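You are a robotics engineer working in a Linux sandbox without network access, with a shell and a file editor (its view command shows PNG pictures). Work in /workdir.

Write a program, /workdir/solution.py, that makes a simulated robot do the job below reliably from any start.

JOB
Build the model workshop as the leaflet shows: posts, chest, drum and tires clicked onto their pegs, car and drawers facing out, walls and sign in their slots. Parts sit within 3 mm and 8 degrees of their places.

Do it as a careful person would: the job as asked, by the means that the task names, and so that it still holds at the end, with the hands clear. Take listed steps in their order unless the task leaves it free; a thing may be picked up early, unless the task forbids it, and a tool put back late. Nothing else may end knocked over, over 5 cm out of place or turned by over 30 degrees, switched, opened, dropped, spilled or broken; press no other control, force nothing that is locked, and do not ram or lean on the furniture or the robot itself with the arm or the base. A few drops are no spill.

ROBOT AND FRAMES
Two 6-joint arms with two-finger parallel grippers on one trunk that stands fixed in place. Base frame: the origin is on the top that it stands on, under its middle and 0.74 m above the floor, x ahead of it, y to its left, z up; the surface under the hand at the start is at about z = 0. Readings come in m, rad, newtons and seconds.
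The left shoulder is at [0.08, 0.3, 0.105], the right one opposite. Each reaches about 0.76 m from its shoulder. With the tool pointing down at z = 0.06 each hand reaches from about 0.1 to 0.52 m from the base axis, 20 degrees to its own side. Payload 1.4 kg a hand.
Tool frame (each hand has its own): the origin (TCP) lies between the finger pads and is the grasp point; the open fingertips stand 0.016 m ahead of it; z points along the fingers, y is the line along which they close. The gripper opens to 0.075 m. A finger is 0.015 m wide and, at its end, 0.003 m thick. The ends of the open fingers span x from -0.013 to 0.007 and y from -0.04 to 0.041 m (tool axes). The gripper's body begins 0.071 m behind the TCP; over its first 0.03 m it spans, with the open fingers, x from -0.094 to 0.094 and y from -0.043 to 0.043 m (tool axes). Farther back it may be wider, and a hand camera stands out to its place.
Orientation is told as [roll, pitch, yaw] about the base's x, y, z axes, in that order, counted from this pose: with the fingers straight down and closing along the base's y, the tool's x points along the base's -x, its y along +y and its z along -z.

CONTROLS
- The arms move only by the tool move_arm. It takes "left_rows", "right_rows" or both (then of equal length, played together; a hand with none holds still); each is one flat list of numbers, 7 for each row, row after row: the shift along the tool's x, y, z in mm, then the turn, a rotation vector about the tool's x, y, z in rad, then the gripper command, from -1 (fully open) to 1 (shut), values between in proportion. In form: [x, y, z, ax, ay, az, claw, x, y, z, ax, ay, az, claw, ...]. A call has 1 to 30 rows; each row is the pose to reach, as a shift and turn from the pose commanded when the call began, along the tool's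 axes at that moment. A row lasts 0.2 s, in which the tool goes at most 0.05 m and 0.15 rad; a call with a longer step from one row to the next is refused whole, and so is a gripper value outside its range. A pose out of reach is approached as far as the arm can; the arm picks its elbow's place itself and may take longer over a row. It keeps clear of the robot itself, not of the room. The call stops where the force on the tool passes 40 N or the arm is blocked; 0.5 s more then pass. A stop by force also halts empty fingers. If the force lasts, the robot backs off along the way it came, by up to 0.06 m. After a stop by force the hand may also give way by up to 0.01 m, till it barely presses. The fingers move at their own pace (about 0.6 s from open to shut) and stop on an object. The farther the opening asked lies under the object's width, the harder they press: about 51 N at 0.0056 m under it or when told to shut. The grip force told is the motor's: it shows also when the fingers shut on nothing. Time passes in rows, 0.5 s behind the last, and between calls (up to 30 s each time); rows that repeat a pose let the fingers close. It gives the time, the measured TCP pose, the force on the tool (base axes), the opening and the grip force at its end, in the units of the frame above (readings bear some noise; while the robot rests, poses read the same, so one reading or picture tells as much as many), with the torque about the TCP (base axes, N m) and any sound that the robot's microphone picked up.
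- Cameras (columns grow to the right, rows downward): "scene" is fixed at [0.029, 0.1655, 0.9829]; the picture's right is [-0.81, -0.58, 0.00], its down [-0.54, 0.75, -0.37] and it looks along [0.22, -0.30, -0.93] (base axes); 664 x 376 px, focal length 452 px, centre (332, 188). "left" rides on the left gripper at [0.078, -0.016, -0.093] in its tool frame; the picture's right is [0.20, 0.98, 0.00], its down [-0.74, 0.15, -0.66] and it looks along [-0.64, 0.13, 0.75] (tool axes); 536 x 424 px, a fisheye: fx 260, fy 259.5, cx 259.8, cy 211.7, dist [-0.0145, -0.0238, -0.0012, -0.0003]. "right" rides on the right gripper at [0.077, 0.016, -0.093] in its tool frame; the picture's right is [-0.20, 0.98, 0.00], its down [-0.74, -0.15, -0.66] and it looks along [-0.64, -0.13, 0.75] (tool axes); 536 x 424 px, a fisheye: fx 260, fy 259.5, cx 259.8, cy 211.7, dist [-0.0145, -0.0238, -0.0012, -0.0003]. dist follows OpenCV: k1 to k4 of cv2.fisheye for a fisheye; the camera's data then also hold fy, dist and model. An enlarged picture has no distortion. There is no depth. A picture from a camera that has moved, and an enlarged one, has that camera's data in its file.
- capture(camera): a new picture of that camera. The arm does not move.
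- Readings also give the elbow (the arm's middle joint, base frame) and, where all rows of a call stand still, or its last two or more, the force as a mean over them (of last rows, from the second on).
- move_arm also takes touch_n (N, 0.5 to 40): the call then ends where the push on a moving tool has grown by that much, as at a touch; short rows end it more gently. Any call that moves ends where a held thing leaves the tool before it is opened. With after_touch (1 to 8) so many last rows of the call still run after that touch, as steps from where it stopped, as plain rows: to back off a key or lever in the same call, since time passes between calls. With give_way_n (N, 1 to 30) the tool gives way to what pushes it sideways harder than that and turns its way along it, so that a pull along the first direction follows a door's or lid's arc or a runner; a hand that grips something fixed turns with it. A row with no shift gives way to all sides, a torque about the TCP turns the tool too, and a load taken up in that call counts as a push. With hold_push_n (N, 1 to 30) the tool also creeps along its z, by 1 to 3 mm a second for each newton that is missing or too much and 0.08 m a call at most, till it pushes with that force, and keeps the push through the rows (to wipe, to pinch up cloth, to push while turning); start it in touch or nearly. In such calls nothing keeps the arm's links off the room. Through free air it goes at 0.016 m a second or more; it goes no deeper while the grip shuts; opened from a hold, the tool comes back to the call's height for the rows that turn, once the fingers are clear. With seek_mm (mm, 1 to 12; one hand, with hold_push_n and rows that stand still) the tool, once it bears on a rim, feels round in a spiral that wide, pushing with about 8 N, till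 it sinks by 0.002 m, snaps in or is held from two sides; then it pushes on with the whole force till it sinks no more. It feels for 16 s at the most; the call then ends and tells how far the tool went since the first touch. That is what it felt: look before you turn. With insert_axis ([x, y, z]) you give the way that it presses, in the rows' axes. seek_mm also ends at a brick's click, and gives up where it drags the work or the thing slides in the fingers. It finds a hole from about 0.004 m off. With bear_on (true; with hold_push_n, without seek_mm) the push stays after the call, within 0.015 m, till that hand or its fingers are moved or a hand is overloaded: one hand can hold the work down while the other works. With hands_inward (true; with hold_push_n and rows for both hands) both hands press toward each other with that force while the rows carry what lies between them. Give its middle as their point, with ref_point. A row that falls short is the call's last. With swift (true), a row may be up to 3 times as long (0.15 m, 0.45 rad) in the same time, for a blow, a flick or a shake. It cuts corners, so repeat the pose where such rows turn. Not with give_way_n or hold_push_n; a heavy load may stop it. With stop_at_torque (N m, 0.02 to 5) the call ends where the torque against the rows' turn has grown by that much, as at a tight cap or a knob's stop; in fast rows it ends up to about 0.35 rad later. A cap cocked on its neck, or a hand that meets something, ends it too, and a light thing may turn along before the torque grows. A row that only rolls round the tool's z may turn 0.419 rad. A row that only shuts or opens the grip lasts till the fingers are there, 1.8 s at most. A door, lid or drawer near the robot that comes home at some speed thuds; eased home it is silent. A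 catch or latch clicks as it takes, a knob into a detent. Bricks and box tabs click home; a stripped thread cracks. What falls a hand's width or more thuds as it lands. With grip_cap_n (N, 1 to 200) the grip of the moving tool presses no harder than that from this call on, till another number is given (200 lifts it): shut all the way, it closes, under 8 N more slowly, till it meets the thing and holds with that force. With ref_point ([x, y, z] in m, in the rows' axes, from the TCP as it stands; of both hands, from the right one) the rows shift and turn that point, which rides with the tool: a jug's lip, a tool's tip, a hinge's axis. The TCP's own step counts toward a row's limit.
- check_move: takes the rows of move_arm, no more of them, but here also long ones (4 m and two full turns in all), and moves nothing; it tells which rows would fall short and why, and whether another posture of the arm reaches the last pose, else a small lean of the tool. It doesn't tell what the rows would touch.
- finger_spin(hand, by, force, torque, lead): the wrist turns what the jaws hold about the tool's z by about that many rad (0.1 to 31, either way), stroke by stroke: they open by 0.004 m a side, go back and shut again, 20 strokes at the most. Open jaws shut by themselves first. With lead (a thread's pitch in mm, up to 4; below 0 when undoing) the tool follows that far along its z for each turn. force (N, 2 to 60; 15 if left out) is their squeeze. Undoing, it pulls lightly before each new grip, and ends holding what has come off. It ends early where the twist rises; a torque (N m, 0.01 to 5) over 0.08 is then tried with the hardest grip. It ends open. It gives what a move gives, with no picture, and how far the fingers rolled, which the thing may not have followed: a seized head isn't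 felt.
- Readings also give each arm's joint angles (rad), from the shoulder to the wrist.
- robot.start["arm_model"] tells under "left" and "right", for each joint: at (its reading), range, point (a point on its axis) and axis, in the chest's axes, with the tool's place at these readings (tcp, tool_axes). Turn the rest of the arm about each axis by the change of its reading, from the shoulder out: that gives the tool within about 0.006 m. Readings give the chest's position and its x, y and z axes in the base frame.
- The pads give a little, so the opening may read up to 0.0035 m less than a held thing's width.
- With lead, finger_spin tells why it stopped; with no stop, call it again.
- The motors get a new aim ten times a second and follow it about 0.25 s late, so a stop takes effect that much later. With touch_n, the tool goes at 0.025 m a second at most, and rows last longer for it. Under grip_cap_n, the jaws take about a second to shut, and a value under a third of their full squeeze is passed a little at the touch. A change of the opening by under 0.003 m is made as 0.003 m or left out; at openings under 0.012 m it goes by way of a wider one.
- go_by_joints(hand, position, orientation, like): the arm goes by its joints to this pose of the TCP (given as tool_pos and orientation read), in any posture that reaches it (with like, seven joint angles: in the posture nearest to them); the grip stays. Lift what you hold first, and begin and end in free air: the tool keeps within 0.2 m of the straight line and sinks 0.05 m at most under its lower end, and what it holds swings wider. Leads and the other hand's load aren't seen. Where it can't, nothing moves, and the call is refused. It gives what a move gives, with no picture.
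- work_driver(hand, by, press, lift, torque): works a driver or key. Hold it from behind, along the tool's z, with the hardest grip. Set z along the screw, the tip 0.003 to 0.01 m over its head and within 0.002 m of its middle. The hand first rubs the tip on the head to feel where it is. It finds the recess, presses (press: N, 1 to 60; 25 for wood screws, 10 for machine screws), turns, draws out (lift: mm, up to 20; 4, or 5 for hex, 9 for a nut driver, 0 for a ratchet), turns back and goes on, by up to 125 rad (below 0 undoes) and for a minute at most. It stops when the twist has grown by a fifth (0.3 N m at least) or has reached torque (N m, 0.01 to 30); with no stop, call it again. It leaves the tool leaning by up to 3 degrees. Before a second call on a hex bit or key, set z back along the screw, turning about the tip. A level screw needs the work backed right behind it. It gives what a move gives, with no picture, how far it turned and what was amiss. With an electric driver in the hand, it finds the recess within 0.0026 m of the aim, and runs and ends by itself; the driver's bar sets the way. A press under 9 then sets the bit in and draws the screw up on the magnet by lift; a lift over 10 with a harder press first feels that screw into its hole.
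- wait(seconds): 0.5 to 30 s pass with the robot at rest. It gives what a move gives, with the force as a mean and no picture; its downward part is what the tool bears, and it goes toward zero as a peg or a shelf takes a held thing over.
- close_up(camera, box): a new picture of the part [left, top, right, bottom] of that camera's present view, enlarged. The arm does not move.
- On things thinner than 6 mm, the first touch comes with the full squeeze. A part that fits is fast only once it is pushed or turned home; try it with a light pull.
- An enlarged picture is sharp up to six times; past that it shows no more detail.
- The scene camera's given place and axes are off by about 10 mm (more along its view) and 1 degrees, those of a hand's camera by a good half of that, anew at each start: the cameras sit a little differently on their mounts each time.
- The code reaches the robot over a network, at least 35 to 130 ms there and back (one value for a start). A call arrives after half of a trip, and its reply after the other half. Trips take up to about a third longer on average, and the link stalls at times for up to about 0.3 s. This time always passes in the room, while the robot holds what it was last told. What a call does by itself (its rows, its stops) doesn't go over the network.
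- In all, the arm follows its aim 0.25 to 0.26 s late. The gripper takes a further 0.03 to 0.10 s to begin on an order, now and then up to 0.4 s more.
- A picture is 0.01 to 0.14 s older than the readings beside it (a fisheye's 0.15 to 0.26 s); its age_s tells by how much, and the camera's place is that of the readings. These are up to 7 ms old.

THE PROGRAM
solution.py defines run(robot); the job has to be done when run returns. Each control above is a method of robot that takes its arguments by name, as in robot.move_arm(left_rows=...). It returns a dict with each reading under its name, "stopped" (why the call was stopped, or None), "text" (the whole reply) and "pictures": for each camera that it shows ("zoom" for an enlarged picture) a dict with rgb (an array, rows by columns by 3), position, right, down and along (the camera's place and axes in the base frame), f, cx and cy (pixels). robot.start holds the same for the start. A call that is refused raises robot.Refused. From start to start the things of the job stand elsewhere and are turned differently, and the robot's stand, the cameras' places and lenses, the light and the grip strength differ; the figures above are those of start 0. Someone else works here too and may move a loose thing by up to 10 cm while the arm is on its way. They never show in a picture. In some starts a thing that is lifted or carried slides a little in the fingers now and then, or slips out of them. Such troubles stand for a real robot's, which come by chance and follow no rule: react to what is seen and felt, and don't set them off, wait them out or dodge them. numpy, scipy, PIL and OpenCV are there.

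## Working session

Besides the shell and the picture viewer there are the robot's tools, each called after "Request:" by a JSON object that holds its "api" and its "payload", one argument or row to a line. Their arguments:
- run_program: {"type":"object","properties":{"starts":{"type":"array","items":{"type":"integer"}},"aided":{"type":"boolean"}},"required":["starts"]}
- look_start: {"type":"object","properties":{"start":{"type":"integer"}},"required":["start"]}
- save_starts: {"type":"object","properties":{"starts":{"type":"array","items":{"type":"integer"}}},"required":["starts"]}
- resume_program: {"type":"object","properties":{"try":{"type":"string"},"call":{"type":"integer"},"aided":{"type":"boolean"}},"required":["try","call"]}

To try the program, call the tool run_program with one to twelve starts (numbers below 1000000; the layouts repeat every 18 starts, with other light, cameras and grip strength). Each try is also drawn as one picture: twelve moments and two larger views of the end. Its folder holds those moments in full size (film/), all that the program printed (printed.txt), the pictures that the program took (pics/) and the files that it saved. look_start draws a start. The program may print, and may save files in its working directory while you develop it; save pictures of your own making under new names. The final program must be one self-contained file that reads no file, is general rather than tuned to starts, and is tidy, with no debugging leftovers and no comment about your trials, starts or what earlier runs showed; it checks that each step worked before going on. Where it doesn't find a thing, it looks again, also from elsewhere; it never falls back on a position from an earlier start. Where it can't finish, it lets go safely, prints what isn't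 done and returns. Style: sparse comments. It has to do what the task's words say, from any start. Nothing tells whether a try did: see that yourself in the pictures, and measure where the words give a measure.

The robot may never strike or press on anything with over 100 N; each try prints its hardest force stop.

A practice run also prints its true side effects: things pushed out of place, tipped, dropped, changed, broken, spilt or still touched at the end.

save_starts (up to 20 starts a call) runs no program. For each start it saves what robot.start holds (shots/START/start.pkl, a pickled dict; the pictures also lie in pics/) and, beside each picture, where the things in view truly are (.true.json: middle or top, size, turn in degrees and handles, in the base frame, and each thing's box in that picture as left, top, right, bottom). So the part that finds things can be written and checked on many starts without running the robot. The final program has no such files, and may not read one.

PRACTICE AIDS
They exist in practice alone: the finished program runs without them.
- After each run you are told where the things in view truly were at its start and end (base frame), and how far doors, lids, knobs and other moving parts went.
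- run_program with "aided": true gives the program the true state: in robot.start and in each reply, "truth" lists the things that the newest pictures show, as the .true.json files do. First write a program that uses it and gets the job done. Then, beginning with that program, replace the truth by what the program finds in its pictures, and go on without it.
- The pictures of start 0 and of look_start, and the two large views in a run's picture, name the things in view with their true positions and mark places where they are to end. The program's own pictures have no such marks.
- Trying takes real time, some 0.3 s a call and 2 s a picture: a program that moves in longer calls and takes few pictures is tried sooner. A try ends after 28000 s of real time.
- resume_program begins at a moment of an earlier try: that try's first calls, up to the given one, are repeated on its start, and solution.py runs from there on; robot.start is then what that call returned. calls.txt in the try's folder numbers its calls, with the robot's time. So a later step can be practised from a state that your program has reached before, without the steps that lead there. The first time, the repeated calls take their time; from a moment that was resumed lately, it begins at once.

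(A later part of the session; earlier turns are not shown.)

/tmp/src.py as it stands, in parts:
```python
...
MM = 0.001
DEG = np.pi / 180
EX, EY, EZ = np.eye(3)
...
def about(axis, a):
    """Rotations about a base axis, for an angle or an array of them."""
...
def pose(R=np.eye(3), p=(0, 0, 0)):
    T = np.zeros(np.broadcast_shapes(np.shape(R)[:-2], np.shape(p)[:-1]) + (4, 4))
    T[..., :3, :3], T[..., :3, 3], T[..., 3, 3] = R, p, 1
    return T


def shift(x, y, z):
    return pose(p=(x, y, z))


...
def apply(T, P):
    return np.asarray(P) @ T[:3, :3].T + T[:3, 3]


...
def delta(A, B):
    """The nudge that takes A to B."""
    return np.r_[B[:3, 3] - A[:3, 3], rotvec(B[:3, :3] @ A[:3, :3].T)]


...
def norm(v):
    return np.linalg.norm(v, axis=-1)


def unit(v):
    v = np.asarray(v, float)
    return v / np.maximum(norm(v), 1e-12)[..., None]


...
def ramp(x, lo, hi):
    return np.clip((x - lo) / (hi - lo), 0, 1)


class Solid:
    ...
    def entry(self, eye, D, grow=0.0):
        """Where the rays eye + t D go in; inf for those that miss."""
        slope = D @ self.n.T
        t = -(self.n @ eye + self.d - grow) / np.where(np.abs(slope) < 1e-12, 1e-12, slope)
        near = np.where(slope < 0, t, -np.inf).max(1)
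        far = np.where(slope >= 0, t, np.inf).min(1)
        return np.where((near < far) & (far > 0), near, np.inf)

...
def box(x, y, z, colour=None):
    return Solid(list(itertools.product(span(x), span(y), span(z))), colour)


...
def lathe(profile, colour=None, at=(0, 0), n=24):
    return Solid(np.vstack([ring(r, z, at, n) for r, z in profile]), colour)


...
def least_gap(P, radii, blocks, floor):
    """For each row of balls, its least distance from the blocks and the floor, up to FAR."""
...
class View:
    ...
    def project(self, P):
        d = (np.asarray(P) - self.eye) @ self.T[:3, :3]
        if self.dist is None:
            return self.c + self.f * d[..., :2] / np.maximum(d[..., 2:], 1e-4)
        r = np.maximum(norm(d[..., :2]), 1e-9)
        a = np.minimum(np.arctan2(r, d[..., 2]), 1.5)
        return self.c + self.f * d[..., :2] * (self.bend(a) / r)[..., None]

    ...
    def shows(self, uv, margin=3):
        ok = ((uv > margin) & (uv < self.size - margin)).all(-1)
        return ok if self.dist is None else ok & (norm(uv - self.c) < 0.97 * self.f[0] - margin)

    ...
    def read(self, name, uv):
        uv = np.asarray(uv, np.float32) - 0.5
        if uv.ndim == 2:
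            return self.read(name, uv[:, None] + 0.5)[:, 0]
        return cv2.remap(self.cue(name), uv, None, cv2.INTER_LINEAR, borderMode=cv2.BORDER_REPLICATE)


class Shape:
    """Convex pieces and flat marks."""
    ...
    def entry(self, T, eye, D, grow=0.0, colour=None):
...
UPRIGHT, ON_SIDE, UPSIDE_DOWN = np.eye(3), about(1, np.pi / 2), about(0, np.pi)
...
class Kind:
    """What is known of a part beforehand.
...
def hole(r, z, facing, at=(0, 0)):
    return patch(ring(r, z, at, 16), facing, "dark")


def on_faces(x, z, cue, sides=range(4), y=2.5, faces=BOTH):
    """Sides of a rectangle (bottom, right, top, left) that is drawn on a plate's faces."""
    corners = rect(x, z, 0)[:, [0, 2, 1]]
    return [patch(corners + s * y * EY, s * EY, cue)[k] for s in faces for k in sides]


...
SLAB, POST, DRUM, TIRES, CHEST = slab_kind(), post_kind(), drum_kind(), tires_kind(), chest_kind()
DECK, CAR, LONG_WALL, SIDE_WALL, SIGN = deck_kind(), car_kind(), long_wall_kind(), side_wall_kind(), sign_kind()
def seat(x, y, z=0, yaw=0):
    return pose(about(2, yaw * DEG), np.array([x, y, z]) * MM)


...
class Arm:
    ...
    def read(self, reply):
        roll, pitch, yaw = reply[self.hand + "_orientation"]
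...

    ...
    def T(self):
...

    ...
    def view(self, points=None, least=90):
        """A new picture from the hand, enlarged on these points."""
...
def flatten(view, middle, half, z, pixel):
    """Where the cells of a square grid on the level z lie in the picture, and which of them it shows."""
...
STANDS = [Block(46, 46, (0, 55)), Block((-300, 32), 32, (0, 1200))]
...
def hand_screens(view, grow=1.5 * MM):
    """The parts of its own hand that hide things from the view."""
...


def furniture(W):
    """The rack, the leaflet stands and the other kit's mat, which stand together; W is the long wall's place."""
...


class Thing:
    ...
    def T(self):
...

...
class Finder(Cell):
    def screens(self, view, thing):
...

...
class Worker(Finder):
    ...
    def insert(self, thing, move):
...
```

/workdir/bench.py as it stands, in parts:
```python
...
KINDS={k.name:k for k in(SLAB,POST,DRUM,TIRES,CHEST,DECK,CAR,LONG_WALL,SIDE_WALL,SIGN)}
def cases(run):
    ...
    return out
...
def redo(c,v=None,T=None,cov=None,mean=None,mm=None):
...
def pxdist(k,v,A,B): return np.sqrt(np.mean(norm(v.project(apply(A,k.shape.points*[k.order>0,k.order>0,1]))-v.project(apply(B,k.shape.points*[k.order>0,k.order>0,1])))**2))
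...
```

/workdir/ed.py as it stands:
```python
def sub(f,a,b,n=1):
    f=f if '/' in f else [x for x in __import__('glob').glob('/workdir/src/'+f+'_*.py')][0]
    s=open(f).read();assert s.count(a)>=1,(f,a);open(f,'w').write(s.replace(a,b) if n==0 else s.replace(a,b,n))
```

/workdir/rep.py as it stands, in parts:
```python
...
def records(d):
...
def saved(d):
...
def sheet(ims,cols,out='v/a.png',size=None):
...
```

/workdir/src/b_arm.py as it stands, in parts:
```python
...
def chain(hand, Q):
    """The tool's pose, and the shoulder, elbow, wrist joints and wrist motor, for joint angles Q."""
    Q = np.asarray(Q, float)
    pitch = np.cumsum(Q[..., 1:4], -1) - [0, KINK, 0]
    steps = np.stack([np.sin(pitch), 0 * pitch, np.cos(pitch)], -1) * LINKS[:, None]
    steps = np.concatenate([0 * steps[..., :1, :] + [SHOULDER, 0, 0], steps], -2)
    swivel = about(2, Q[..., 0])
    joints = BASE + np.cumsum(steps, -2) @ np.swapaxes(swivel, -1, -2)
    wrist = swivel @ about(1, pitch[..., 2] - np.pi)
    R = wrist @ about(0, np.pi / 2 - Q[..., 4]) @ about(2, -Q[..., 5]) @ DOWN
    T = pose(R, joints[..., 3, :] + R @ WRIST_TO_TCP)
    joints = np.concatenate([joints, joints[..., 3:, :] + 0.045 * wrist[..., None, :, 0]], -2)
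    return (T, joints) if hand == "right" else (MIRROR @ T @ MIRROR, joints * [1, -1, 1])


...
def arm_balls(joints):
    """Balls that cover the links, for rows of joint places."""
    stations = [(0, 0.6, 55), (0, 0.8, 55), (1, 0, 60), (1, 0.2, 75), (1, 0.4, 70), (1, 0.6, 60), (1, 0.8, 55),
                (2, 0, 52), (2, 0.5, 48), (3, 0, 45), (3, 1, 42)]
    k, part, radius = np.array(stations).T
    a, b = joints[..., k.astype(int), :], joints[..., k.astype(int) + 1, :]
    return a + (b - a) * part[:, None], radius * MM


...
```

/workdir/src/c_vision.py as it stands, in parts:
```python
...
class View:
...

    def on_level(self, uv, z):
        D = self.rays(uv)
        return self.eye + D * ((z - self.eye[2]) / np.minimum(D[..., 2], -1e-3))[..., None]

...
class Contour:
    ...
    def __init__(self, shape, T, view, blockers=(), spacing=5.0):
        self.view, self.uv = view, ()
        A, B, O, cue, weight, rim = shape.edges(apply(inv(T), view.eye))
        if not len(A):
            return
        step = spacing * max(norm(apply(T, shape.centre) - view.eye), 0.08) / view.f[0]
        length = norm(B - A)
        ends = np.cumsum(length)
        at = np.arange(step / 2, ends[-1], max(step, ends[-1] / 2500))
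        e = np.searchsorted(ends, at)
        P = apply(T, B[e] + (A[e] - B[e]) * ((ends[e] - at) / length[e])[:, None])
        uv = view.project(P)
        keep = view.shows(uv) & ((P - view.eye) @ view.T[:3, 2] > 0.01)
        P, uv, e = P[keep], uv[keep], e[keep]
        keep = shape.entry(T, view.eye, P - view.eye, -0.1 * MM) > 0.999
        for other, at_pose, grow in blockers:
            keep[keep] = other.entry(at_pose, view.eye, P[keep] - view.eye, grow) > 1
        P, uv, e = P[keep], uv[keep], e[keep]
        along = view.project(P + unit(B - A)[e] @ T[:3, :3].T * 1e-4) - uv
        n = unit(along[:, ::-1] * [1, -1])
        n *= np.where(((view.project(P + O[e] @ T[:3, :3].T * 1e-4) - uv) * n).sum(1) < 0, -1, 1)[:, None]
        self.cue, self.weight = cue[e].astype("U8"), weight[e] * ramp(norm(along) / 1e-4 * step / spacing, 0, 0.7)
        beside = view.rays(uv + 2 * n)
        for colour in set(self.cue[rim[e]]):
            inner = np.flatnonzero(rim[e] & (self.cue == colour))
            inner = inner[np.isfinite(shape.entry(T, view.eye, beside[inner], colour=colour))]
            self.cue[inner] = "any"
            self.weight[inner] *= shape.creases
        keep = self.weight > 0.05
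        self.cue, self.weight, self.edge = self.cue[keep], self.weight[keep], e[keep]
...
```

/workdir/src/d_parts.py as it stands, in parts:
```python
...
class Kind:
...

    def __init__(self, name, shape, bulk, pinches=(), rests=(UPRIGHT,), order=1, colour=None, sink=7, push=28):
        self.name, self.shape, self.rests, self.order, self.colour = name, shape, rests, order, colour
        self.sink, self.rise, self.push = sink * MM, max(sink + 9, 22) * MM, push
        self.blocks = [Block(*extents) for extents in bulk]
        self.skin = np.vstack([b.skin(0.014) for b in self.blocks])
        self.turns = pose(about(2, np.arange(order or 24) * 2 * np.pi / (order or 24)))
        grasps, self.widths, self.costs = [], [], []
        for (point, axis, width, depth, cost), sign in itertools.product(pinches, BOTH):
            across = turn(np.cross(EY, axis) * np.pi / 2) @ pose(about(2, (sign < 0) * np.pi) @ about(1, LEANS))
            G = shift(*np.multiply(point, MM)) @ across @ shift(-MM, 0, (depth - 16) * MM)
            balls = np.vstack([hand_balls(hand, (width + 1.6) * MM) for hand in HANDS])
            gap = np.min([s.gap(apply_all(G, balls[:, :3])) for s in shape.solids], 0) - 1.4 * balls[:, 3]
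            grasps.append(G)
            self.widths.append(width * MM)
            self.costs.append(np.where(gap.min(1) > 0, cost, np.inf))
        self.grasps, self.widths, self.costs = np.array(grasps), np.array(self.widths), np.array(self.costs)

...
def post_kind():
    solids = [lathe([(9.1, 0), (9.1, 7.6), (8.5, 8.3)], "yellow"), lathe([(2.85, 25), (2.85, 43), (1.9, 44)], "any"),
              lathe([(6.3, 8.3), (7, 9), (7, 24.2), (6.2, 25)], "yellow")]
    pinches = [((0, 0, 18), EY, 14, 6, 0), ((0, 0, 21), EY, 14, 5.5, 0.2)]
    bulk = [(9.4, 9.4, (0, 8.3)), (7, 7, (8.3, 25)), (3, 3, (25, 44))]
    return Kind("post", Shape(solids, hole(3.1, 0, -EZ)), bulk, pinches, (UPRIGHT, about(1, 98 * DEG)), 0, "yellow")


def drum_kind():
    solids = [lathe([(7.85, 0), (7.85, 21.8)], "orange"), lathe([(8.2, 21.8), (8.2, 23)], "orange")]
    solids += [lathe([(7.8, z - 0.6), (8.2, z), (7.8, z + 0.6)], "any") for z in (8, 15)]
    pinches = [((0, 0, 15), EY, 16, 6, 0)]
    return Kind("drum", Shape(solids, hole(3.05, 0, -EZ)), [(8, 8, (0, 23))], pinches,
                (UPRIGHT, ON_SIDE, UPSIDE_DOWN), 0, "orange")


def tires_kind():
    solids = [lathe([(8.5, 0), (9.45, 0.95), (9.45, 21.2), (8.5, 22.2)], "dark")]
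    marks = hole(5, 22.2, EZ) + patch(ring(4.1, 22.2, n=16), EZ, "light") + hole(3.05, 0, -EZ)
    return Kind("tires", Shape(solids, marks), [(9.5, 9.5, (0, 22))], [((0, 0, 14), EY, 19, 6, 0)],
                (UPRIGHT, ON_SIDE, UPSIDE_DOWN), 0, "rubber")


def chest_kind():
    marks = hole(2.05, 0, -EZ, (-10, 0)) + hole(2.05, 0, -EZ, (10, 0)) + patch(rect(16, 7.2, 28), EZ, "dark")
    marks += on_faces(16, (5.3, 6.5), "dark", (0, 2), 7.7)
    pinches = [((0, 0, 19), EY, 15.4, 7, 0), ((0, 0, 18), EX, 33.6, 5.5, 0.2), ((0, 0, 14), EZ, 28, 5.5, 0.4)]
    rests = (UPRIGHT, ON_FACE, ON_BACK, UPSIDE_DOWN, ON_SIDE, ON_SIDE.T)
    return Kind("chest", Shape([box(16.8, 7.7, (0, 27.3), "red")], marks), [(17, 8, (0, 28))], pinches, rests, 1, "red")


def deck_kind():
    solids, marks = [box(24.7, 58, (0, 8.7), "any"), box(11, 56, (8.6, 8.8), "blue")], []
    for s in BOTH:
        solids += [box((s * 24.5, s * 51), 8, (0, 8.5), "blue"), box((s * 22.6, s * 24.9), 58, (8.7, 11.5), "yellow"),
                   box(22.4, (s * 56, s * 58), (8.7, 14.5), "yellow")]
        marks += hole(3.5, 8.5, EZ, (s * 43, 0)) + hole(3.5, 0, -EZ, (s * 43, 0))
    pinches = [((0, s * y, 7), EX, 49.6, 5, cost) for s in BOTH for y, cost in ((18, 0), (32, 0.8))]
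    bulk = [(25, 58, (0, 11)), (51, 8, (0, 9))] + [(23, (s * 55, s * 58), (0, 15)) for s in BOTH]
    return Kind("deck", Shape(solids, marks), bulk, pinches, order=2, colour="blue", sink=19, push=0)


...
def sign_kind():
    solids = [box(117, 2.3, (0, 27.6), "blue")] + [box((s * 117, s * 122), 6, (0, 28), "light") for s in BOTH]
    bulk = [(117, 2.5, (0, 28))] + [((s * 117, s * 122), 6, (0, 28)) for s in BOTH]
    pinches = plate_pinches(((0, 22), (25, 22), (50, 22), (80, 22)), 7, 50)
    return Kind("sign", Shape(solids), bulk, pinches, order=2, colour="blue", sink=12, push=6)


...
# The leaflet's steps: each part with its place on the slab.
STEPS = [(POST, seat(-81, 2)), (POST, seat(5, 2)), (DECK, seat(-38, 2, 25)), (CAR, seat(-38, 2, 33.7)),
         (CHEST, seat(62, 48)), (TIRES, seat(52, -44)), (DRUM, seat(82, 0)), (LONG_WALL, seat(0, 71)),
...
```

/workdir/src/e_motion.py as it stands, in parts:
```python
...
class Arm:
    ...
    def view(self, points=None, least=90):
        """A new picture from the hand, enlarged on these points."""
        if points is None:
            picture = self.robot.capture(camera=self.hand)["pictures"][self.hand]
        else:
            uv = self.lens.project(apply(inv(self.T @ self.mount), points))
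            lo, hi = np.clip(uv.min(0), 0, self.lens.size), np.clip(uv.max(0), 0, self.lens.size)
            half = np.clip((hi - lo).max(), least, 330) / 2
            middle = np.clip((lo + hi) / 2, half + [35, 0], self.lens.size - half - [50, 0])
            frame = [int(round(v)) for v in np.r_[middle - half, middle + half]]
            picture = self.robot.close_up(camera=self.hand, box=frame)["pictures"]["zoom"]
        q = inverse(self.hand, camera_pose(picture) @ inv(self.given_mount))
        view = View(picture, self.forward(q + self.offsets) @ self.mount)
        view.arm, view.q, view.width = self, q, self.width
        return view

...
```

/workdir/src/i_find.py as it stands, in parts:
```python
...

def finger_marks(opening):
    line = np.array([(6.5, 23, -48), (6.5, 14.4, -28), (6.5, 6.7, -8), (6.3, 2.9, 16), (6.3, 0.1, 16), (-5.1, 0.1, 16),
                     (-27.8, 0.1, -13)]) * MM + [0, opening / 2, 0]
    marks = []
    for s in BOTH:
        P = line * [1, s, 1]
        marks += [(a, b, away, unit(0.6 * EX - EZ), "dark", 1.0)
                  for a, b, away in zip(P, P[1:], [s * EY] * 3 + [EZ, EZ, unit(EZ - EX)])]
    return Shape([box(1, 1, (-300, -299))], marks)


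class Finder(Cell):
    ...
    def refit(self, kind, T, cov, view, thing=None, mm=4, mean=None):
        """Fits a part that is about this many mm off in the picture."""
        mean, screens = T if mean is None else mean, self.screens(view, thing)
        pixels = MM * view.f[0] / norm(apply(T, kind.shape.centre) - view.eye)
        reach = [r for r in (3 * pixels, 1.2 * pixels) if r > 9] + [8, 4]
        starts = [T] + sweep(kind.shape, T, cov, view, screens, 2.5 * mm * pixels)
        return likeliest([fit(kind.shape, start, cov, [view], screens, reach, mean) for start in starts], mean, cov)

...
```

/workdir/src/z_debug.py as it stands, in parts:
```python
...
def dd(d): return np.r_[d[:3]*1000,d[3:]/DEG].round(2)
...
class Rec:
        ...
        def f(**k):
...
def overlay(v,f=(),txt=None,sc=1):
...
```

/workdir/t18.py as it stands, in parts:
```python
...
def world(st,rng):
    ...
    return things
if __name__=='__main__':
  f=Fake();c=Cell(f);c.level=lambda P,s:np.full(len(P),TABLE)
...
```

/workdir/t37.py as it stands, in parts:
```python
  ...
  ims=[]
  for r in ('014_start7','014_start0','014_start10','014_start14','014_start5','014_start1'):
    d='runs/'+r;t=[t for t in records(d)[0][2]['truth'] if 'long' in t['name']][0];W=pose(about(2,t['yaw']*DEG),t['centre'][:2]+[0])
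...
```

View /workdir/v/a.png

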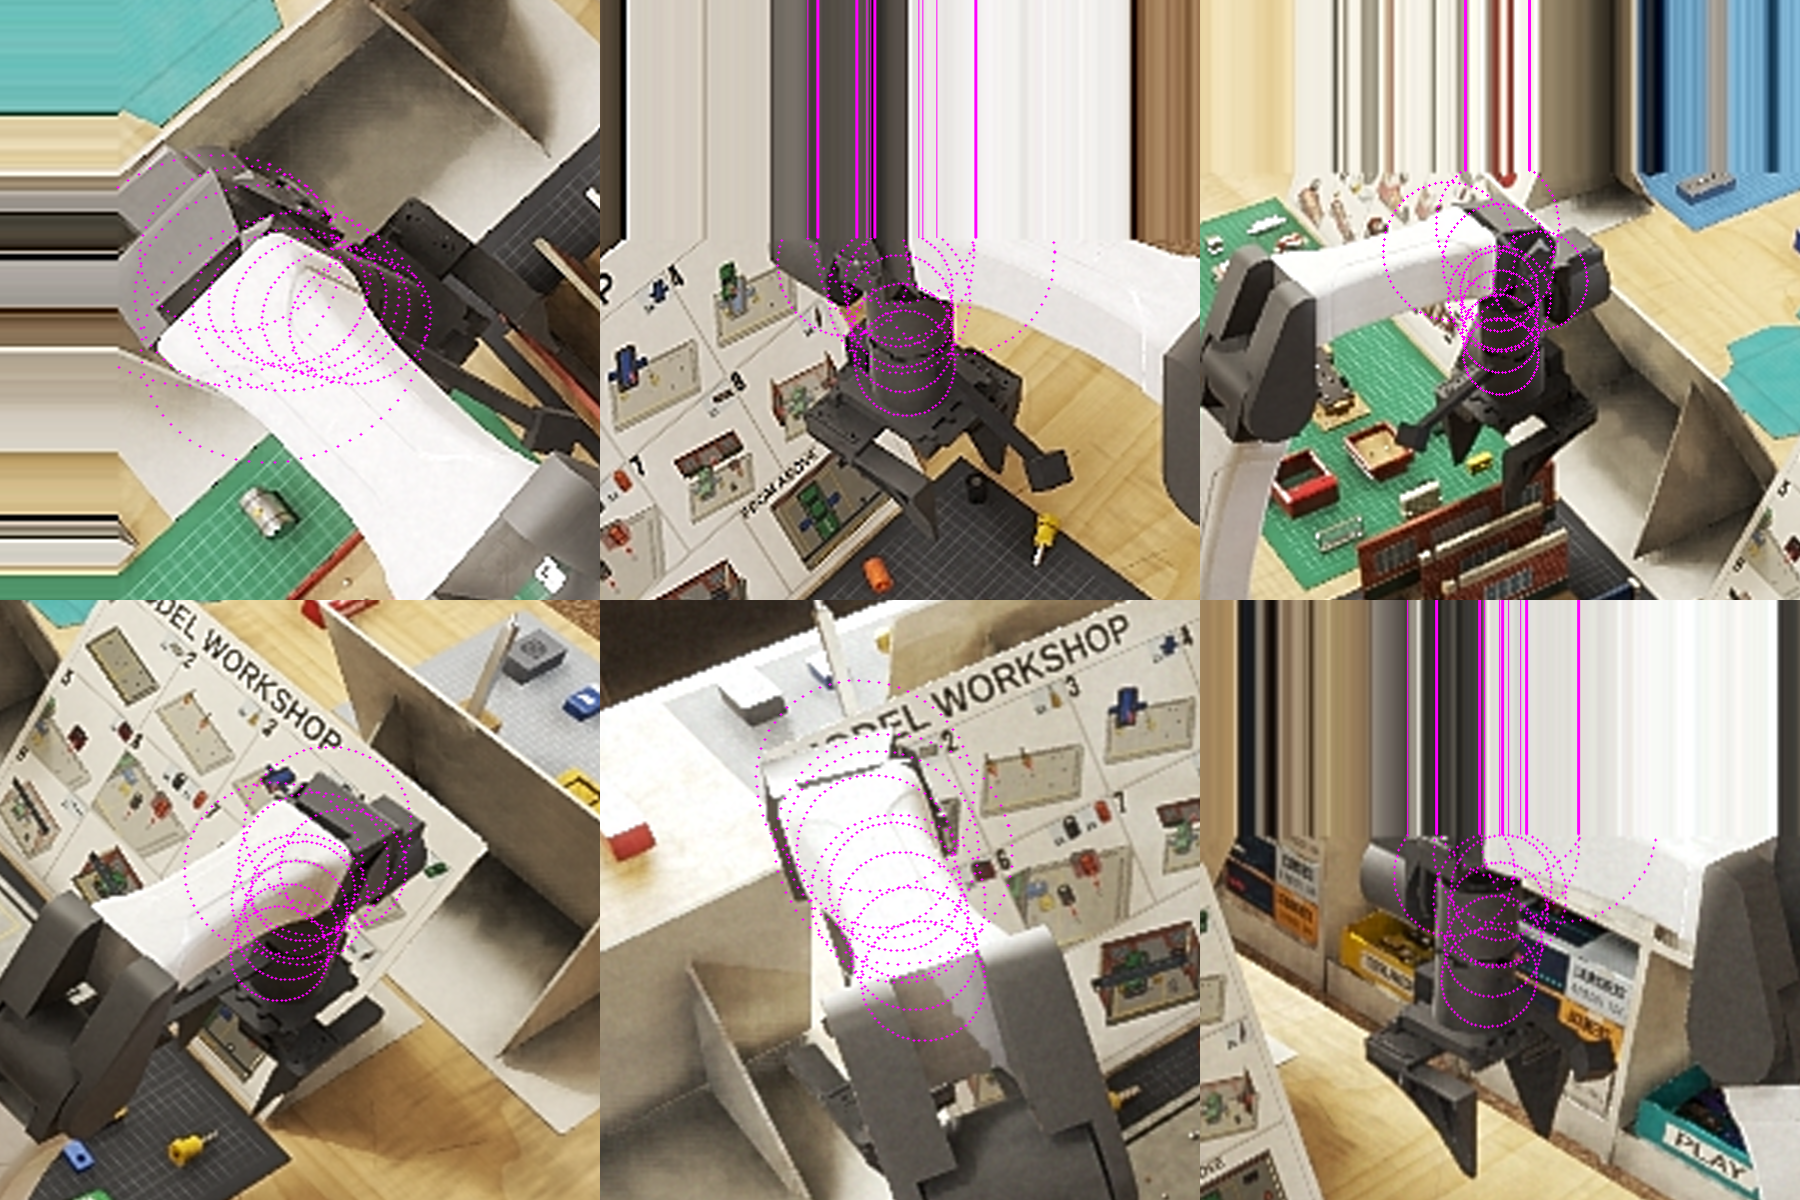

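```bash
cd /workdir; cp -r src /tmp/src_bak1; cat > /tmp/e1.py <<'E'
import sys;sys.path.insert(0,'/workdir')
from ed import sub
sub('b','0.045 * wrist','0.072 * wrist')
sub('b','(3, 0, 45), (3, 1, 42)]','(3, 0, 45), (3, 0.5, 42), (3, 1, 46)]')
sub('c','''        step = spacing * max(norm(apply(T, shape.centre) - view.eye), 0.08) / view.f[0]
        length = norm(B - A)
        ends = np.cumsum(length)
        at = np.arange(step / 2, ends[-1], max(step, ends[-1] / 2500))
        e = np.searchsorted(ends, at)
        P = apply(T, B[e] + (A[e] - B[e]) * ((ends[e] - at) / length[e])[:, None])
        uv = view.project(P)
        keep = view.shows(uv) & ((P - view.eye) @ view.T[:3, 2] > 0.01)
        P, uv, e = P[keep], uv[keep], e[keep]
        keep = shape.entry(T, view.eye, P - view.eye, -0.1 * MM) > 0.999
        for other, at_pose, grow in blockers:
            keep[keep] = other.entry(at_pose, view.eye, P[keep] - view.eye, grow) > 1
        P, uv, e = P[keep], uv[keep], e[keep]
        along = view.project(P + unit(B - A)[e] @ T[:3, :3].T * 1e-4) - uv
        n = unit(along[:, ::-1] * [1, -1])
''','''        length = norm(B - A)
        ends = np.cumsum(length)
        step = max(0.5 * spacing / view.scale(shape, T), ends[-1] / 6000)
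        at = np.arange(step / 2, ends[-1], step)
        e = np.searchsorted(ends, at)
        P = apply(T, B[e] + (A[e] - B[e]) * ((ends[e] - at) / length[e])[:, None])
        uv = view.project(P)
        along = view.project(P + unit(B - A)[e] @ T[:3, :3].T * step) - uv
        shown = view.shows(uv) & ((P - view.eye) @ view.T[:3, 2] > 0.01)
        keep = np.diff(np.cumsum(norm(along) * shown) // spacing, prepend=0) > 0
        keep[keep] = shape.entry(T, view.eye, P[keep] - view.eye, -0.1 * MM) > 0.999
        for other, at_pose, grow in blockers:
            keep[keep] = other.entry(at_pose, view.eye, P[keep] - view.eye, grow) > 1
        P, uv, e, n = P[keep], uv[keep], e[keep], unit(along[keep, ::-1] * [1, -1])
''')
sub('c',''', weight[e] * ramp(norm(along) / 1e-4 * step / spacing, 0, 0.7)''',''', weight[e]''')
sub('c','''    def on_level(self''','''    def scale(self, shape, T):
        """Pixels to the metre at the near side of a shape."""
        eye = apply(inv(T), self.eye)
        return self.f[0] / max(norm(eye - np.clip(eye, shape.lo, shape.hi)), 0.08)

    def on_level(self''')
sub('i','MM * view.f[0] / norm(apply(T, kind.shape.centre) - view.eye)','MM * view.scale(kind.shape, T)')
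sub('d','''    solids = [lathe([(9.1, 0), (9.1, 7.6), (8.5, 8.3)], "yellow"), lathe([(2.85, 25), (2.85, 43), (1.9, 44)], "any"),
              lathe([(6.3, 8.3), (7, 9), (7, 24.2), (6.2, 25)], "yellow")]
    pinches = [((0, 0, 18), EY, 14, 6, 0), ((0, 0, 21), EY, 14, 5.5, 0.2)]
    bulk = [(9.4, 9.4, (0, 8.3)), (7, 7, (8.3, 25)), (3, 3, (25, 44))]
    return Kind("post", Shape(solids, hole(3.1, 0, -EZ)), bulk, pinches, (UPRIGHT, about(1, 98 * DEG)), 0, "yellow")''',
'''    solids = [lathe([(9.5, 0), (9.5, 8)], "yellow"), lathe([(7, 8), (7, 22.9), (5.8, 24)], "yellow"),
              lathe([(3, 24), (3, 42.8), (1.95, 44)], "any")]
    pinches = [((0, 0, 17.5), EY, 14, 6, 0), ((0, 0, 20), EY, 14, 5.5, 0.2)]
    bulk = [(9.5, 9.5, (0, 8.3)), (7, 7, (8.3, 24)), (3, 3, (24, 44))]
    return Kind("post", Shape(solids, hole(3.1, 0, -EZ)), bulk, pinches, (UPRIGHT, about(1, 99 * DEG)), 0, "yellow")''')
sub('d','lathe([(7.85, 0), (7.85, 21.8)]','lathe([(7.9, 0), (7.9, 21.8)]')
sub('d','''    pinches = [((0, 0, 19), EY, 15.4, 7, 0),''','''    for z in ((7.6, 11.9), (13.1, 16.4), (17.6, 20.4), (21.6, 24.4)):
        marks += [(*m[:5], 0.4) for m in on_faces(14, z, "red", (0, 2), 8.3, [-1])]
    solids = [box(16.8, 7.7, (0, 27.3), "red"), box(14, (-8.3, 0), (6.4, 25.6))]
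    pinches = [((0, -0.3, 19), EY, 16, 7, 0),''')
sub('d','Shape([box(16.8, 7.7, (0, 27.3), "red")], marks)','Shape(solids, marks)')
sub('d','sink=7, push=28','sink=8, push=28')
sub('d','sink=19, push=0','sink=20, push=0')
sub('d','(DECK, seat(-38, 2, 25)), (CAR, seat(-38, 2, 33.7))','(DECK, seat(-38, 2, 24)), (CAR, seat(-38, 2, 32.7))')
E
python3 /tmp/e1.py; export OMP_NUM_THREADS=1 OPENBLAS_NUM_THREADS=1; cat > t39.py <<'E'
from bench import *
import collections
R=collections.defaultdict(list)
for run in sys.argv[1:]:
    best={}
    for c in cases(run):
        if c['share']>=best.get((c['n'],c['kind']),c)['share']: best[c['n'],c['kind']]=c
    for c in list(best.values())[::2]:
        t0=time.time();v,f=redo(c);R[c['kind']].append((c['share'],f.share,f.count,pxdist(KINDS[c['kind']],v,c['found'],f.T),time.time()-t0))
for k,x in R.items(): x=np.array(x);print(k,len(x),np.median(x,0).round(2),np.percentile(x,10,axis=0)[:3].round(2),'moved>6px',(x[:,3]>6).sum())
E
python3 t39.py 14_0 14_10 14_14
```

```text
deck 12 [  0.89   0.88 724.85   0.09   0.69] [  0.45   0.75 666.3 ] moved>6px 2
post 24 [  0.64   0.77 178.77   6.38   0.28] [ 0.4   0.58 93.34] moved>6px 13
chest 25 [  0.66   0.63 237.25   0.4    0.39] [  0.55   0.53 173.25] moved>6px 1
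drum 11 [  0.72   0.72 187.37   0.26   0.35] [  0.65   0.65 100.08] moved>6px 0
slab 63 [  0.97   0.97 528.68   0.55   0.38] [  0.65   0.67 202.86] moved>6px 7
car 7 [  0.65   0.65 315.39   1.41   0.41] [  0.58   0.57 292.81] moved>6px 0
long wall 9 [  0.76   0.74 313.38   4.65   0.24] [  0.62   0.62 210.3 ] moved>6px 2
side wall 23 [  0.75   0.75 180.76   0.55   0.19] [  0.65   0.67 141.4 ] moved>6px 0
sign 9 [  0.46   0.48 112.03   1.89   0.2 ] [ 0.11  0.12 22.4 ] moved>6px 1
tires 11 [  0.66   0.64 148.79   0.1    0.23] [ 0.27  0.28 60.52] moved>6px 1
```

```bash
cd /workdir; export OMP_NUM_THREADS=1 OPENBLAS_NUM_THREADS=1; cat > t40.py <<'E'
from bench import *
ims=[]
for run in sys.argv[3:]:
    best={}
    for c in cases(run):
        if c['kind']==sys.argv[1] and c['share']>=best.get(c['n'],c)['share']: best[c['n']]=c
    for c in [list(best.values())[int(i)] for i in sys.argv[2].split(',') if len(best)>abs(int(i))]:
        v,f=redo(c);ims.append(overlay(v,f,f"{run} {c['n']} {f.share:.2f}"))
sheet(ims,4,size=475)
E
python3 t40.py sign 0,2,-2,-1 14_10 14_14 14_5
```

```text
(no output)
```

View /workdir/v/a.png

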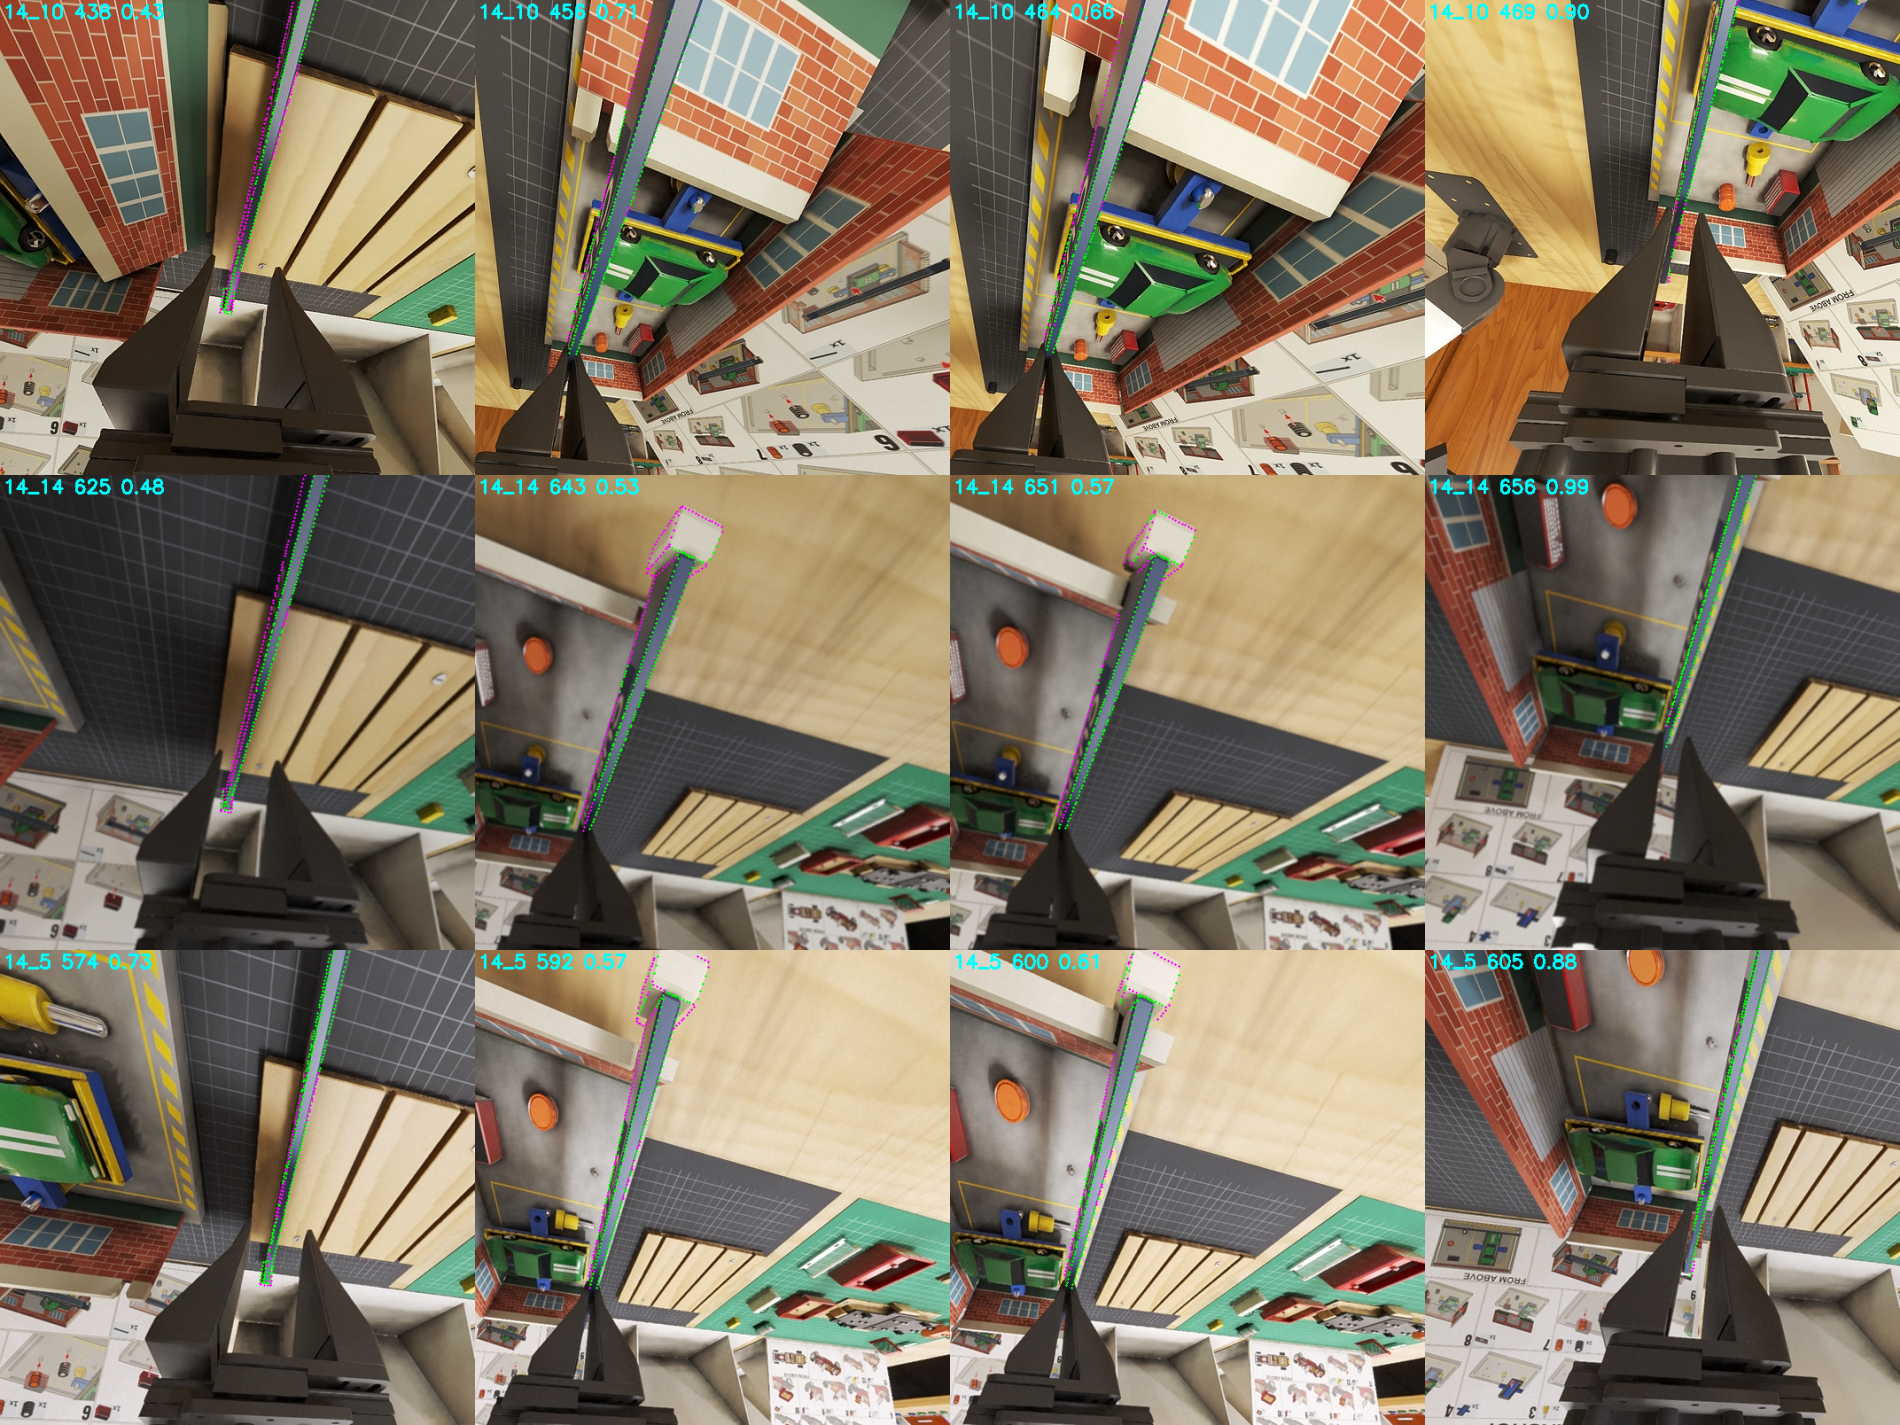

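```bash
cd /workdir; cat > /tmp/e2.py <<'E'
import sys;sys.path.insert(0,'/workdir')
from ed import sub
sub('d','box(117, 2.3, (0, 27.6), "blue")] + [box((s * 117, s * 122), 6, (0, 28), "light")','box(117, 2.3, (0, 27.6), "any")] + [box((s * 117, s * 122), 6, (0, 28), "any")')
sub('e','''            lo, hi = np.clip(uv.min(0), 0, self.lens.size), np.clip(uv.max(0), 0, self.lens.size)
''','''            lo, hi = np.clip([uv.min(0), uv.max(0)], 0, self.lens.size * [1, 0.78])
''')
sub('i','''def finger_marks(''','''def patches(kind, views, screens, blocks):
    """The places in reach where the views show the part's colour, the most striking first."""
    pixel, size = 2.5 * MM, min(0.55 * kind.shape.radius, 0.025)
    total = count = 0
    for view in views:
        P, uv, shown = flatten(view, (0.3, -0.06), 0.46, 0.014, pixel)
        shown &= (unit(view.eye - P)[..., 2] > 0.5) & (np.abs(P[..., 0] - 0.33) < 0.28)
        cue = view.read(kind.colour, uv) * shown
        at = np.nonzero(cue > 0.05)
        D = P[at] - view.eye
        free = np.all([shape.entry(T, view.eye, D, 4 * grow) > 1.06 for shape, T, grow in screens(view)], 0)
        line = view.eye + D[:, None] * np.linspace(0.55, 1, 6)[:, None]
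        free &= least_gap(line, np.zeros(6), blocks, -1) > 4 * MM if len(D) else True
        cue[at] *= free
        shown[at] &= free
        total, count = total + cue, count + shown
    cue = np.float32(total / (count + 0.5))
    merit = cv2.GaussianBlur(cue, (0, 0), 0.5 * size / pixel) - cv2.GaussianBlur(cue, (0, 0), 1.5 * size / pixel)
    tops = np.nonzero((merit == cv2.dilate(merit, np.ones((13, 13), np.uint8))) & (merit > 0.02))
    spots = []
    for p in P[tops][np.argsort(-merit[tops])][:6]:
        for _ in range(3):
            weight = cue ** 2 * (norm(P - p) < kind.shape.radius)
            p = np.tensordot(weight, P, 2) / weight.sum()
        if all(norm(p - other) > 0.02 for other in spots):
            spots.append(p)
    return spots


def rack_guesses(view):
    """Places of the long wall, from the pale tops of the two side walls beside it."""
    pixel = 1.5 * MM
    P, uv, shown = flatten(view, view.on_level(view.c - [0, 70], WALL_TOP), 0.22, WALL_TOP, pixel)
    pale = np.sqrt(view.read("smooth", uv).min(-1))
    ridge = np.clip(pale - np.maximum(np.roll(pale, 4, 0), np.roll(pale, -4, 0)), -0.05, 0.12) * shown
    x, y = np.meshgrid(*[np.arange(-52, 53) * pixel] * 2)
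    found = []
    for yaw in np.arange(-30, 31, 1.5) * DEG:
        along, across = x * np.cos(yaw) + y * np.sin(yaw), y * np.cos(yaw) - x * np.sin(yaw)
        lines = (np.abs(along) < 0.068) * ramp(np.abs(np.abs(across) - 0.0225), 4 * MM, MM)
        merit = cv2.filter2D(np.float32(ridge), -1, np.float32(lines))
        at = np.unravel_index(merit.argmax(), merit.shape)
        found.append((merit[at], pose(about(2, yaw), P[at] * [1, 1, 0]) @ shift(0, 0.0675, 0)))
    return [max(found, key=lambda f: f[0])[1]]


def finger_marks(''')
sub('g','PEGS = ','WALL_TOP = 0.0965\nPEGS = ')
E
python3 /tmp/e2.py; export OMP_NUM_THREADS=1 OPENBLAS_NUM_THREADS=1; cat > t41.py <<'E'
from rep import *
from t18 import world
RUNS=['011_start0','011_start3','011_start9','014_start0','014_start1','014_start5','014_start7','014_start10','014_start14']
if __name__=='__main__':
 for r in RUNS:
    V=saved('runs/'+r);st=int(r.split('start')[1]);things=world(st,np.random.default_rng(0))
    W=[t for t in things if t.kind is LONG_WALL][0].T.copy();W[2,3]=0
    print(r,[dd(delta(W,g))[[0,1,5]] for k in('surveyleft0','surveyleft1') for g in rack_guesses(V[k])])
    views=[v for k,v in V.items() if 'survey' in k];known=[t for t in things if t.kind in(LONG_WALL,SIDE_WALL)];out=[];t0=time.time()
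    for kind in (DECK,CAR,SIGN,CHEST,DRUM,POST,TIRES):
        S=patches(kind,views,lambda v:hand_screens(v)+[(t.kind.shape,t.T,MM) for t in known],STANDS+furniture(W)[1:])
        mine=[t for t in things if t.kind is kind];known+=mine
        out.append(kind.name+str([int(min(norm((t.middle-p)[:2]) for t in mine)*1000) if mine else -1 for p in S]))
    print('   ',' '.join(out),round(time.time()-t0))
E
python3 t41.py
```

```text
011_start0 [array([ 1.6 , -1.66,  0.  ]), array([ 28.6 , -47.64,   4.5 ])]
    deck[7, 401, 388] car[0, 755, 721, 719] sign[98, 102] chest[9, 161] drum[4] post[12, 12, 440] tires[636, 671, 655, 298, 632, 681] 2
011_start3 [array([-2.53, -0.96,  0.5 ]), array([-70.65,  52.7 ,  -2.5 ])]
    deck[8, 399, 391] car[15, 707, 723, 705] sign[96, 76] chest[2] drum[5, 330] post[11, 10, 224] tires[316, 388, 408, 473, 412, 6] 2
011_start9 [array([ 2.6 , -0.42, -0.5 ]), array([-13.24,  -0.24,  -0.5 ])]
    deck[6] car[4, 702] sign[] chest[6] drum[4, 355, 478, 319, 329] post[9, 11, 222, 122, 77] tires[-1, -1, -1, -1, -1] 2
014_start0 [array([ 0.46, -1.02,  0.  ]), array([ 26.45, -47.63,   4.5 ])]
    deck[7, 401, 388] car[0, 721, 756] sign[99, 102] chest[8, 159] drum[5] post[13, 12] tires[637, 656, 667, 671, 632, 681] 2
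014_start1 [array([ 1.89, -0.59, -0.5 ]), array([-0.78, -0.  , -0.5 ])]
    deck[1, 325, 295] car[20, 582, 586] sign[81, 65] chest[3] drum[2] post[12, 12, 257, 253, 251, 281] tires[407, 399, 184, 363, 433, 518] 2
014_start5 [array([ 1.39, -1.4 , -1.  ]), array([-13.9 ,  -4.41,   0.5 ])]
    deck[10, 409, 369] car[2, 713] sign[91, 79] chest[6, 364] drum[6, 186] post[9, 12, 405, 393] tires[260, 388, 247, 179, 305, 327] 2
014_start7 [array([-3.45, -1.96,  1.  ]), array([ -66.84, -148.33,    1.  ])]
    deck[2, 352, 365] car[1] sign[95, 94] chest[3] drum[7, 278, 547, 276] post[12, 10, 166, 171, 148] tires[130, 168, 231, 366, 213] 2
014_start10 [array([-0.52, -1.45,  0.5 ]), array([24.25, -2.56,  5.  ])]
    deck[9, 397] car[17, 704] sign[92] chest[0, 364] drum[13, 220, 250, 168, 350] post[11, 12] tires[245, 224, 634, 630, 202, 145] 2
014_start14 [array([-1.25, -2.22,  0.  ]), array([26.58, -4.34,  3.  ])]
    deck[5, 401, 384] car[15, 714, 713] sign[91, 82] chest[5, 384] drum[3] post[12, 11, 248, 251, 256, 265] tires[507, 112, 165, 578, 629, 623] 2
```

```bash
cd /workdir; export OMP_NUM_THREADS=1 OPENBLAS_NUM_THREADS=1; cat > t42.py <<'E'
from t41 import *
ims=[]
for r in RUNS[1:]:
    V=saved('runs/'+r);R=records('runs/'+r)
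    t=[t for n,k,x in R for t in x.get('truth') or [] if 'stack' in t['name']][0];row=[]
    for k,v in V.items():
        u=v.project(np.array(t['centre']))
        if 'survey' in k and v.shows(u,10) and all(np.isinf(s.entry(T,v.eye,(t['centre']-v.eye)[None]))[0] for s,T,g in hand_screens(v)):
            a=cv2.resize(cv2.getRectSubPix(bgr(v),(70,70),tuple(map(float,u))),(158,158),interpolation=cv2.INTER_CUBIC)
            b=cv2.resize(cv2.getRectSubPix(np.uint8(v.cue('rubber')*255),(70,70),tuple(map(float,u))),(158,158))
            cv2.putText(a,r[9:],(2,12),0,.5,(255,255,0));ims+=[a,cv2.cvtColor(b,8)]
sheet(ims,12)
E
python3 t42.py
```

```text
(no output)
```

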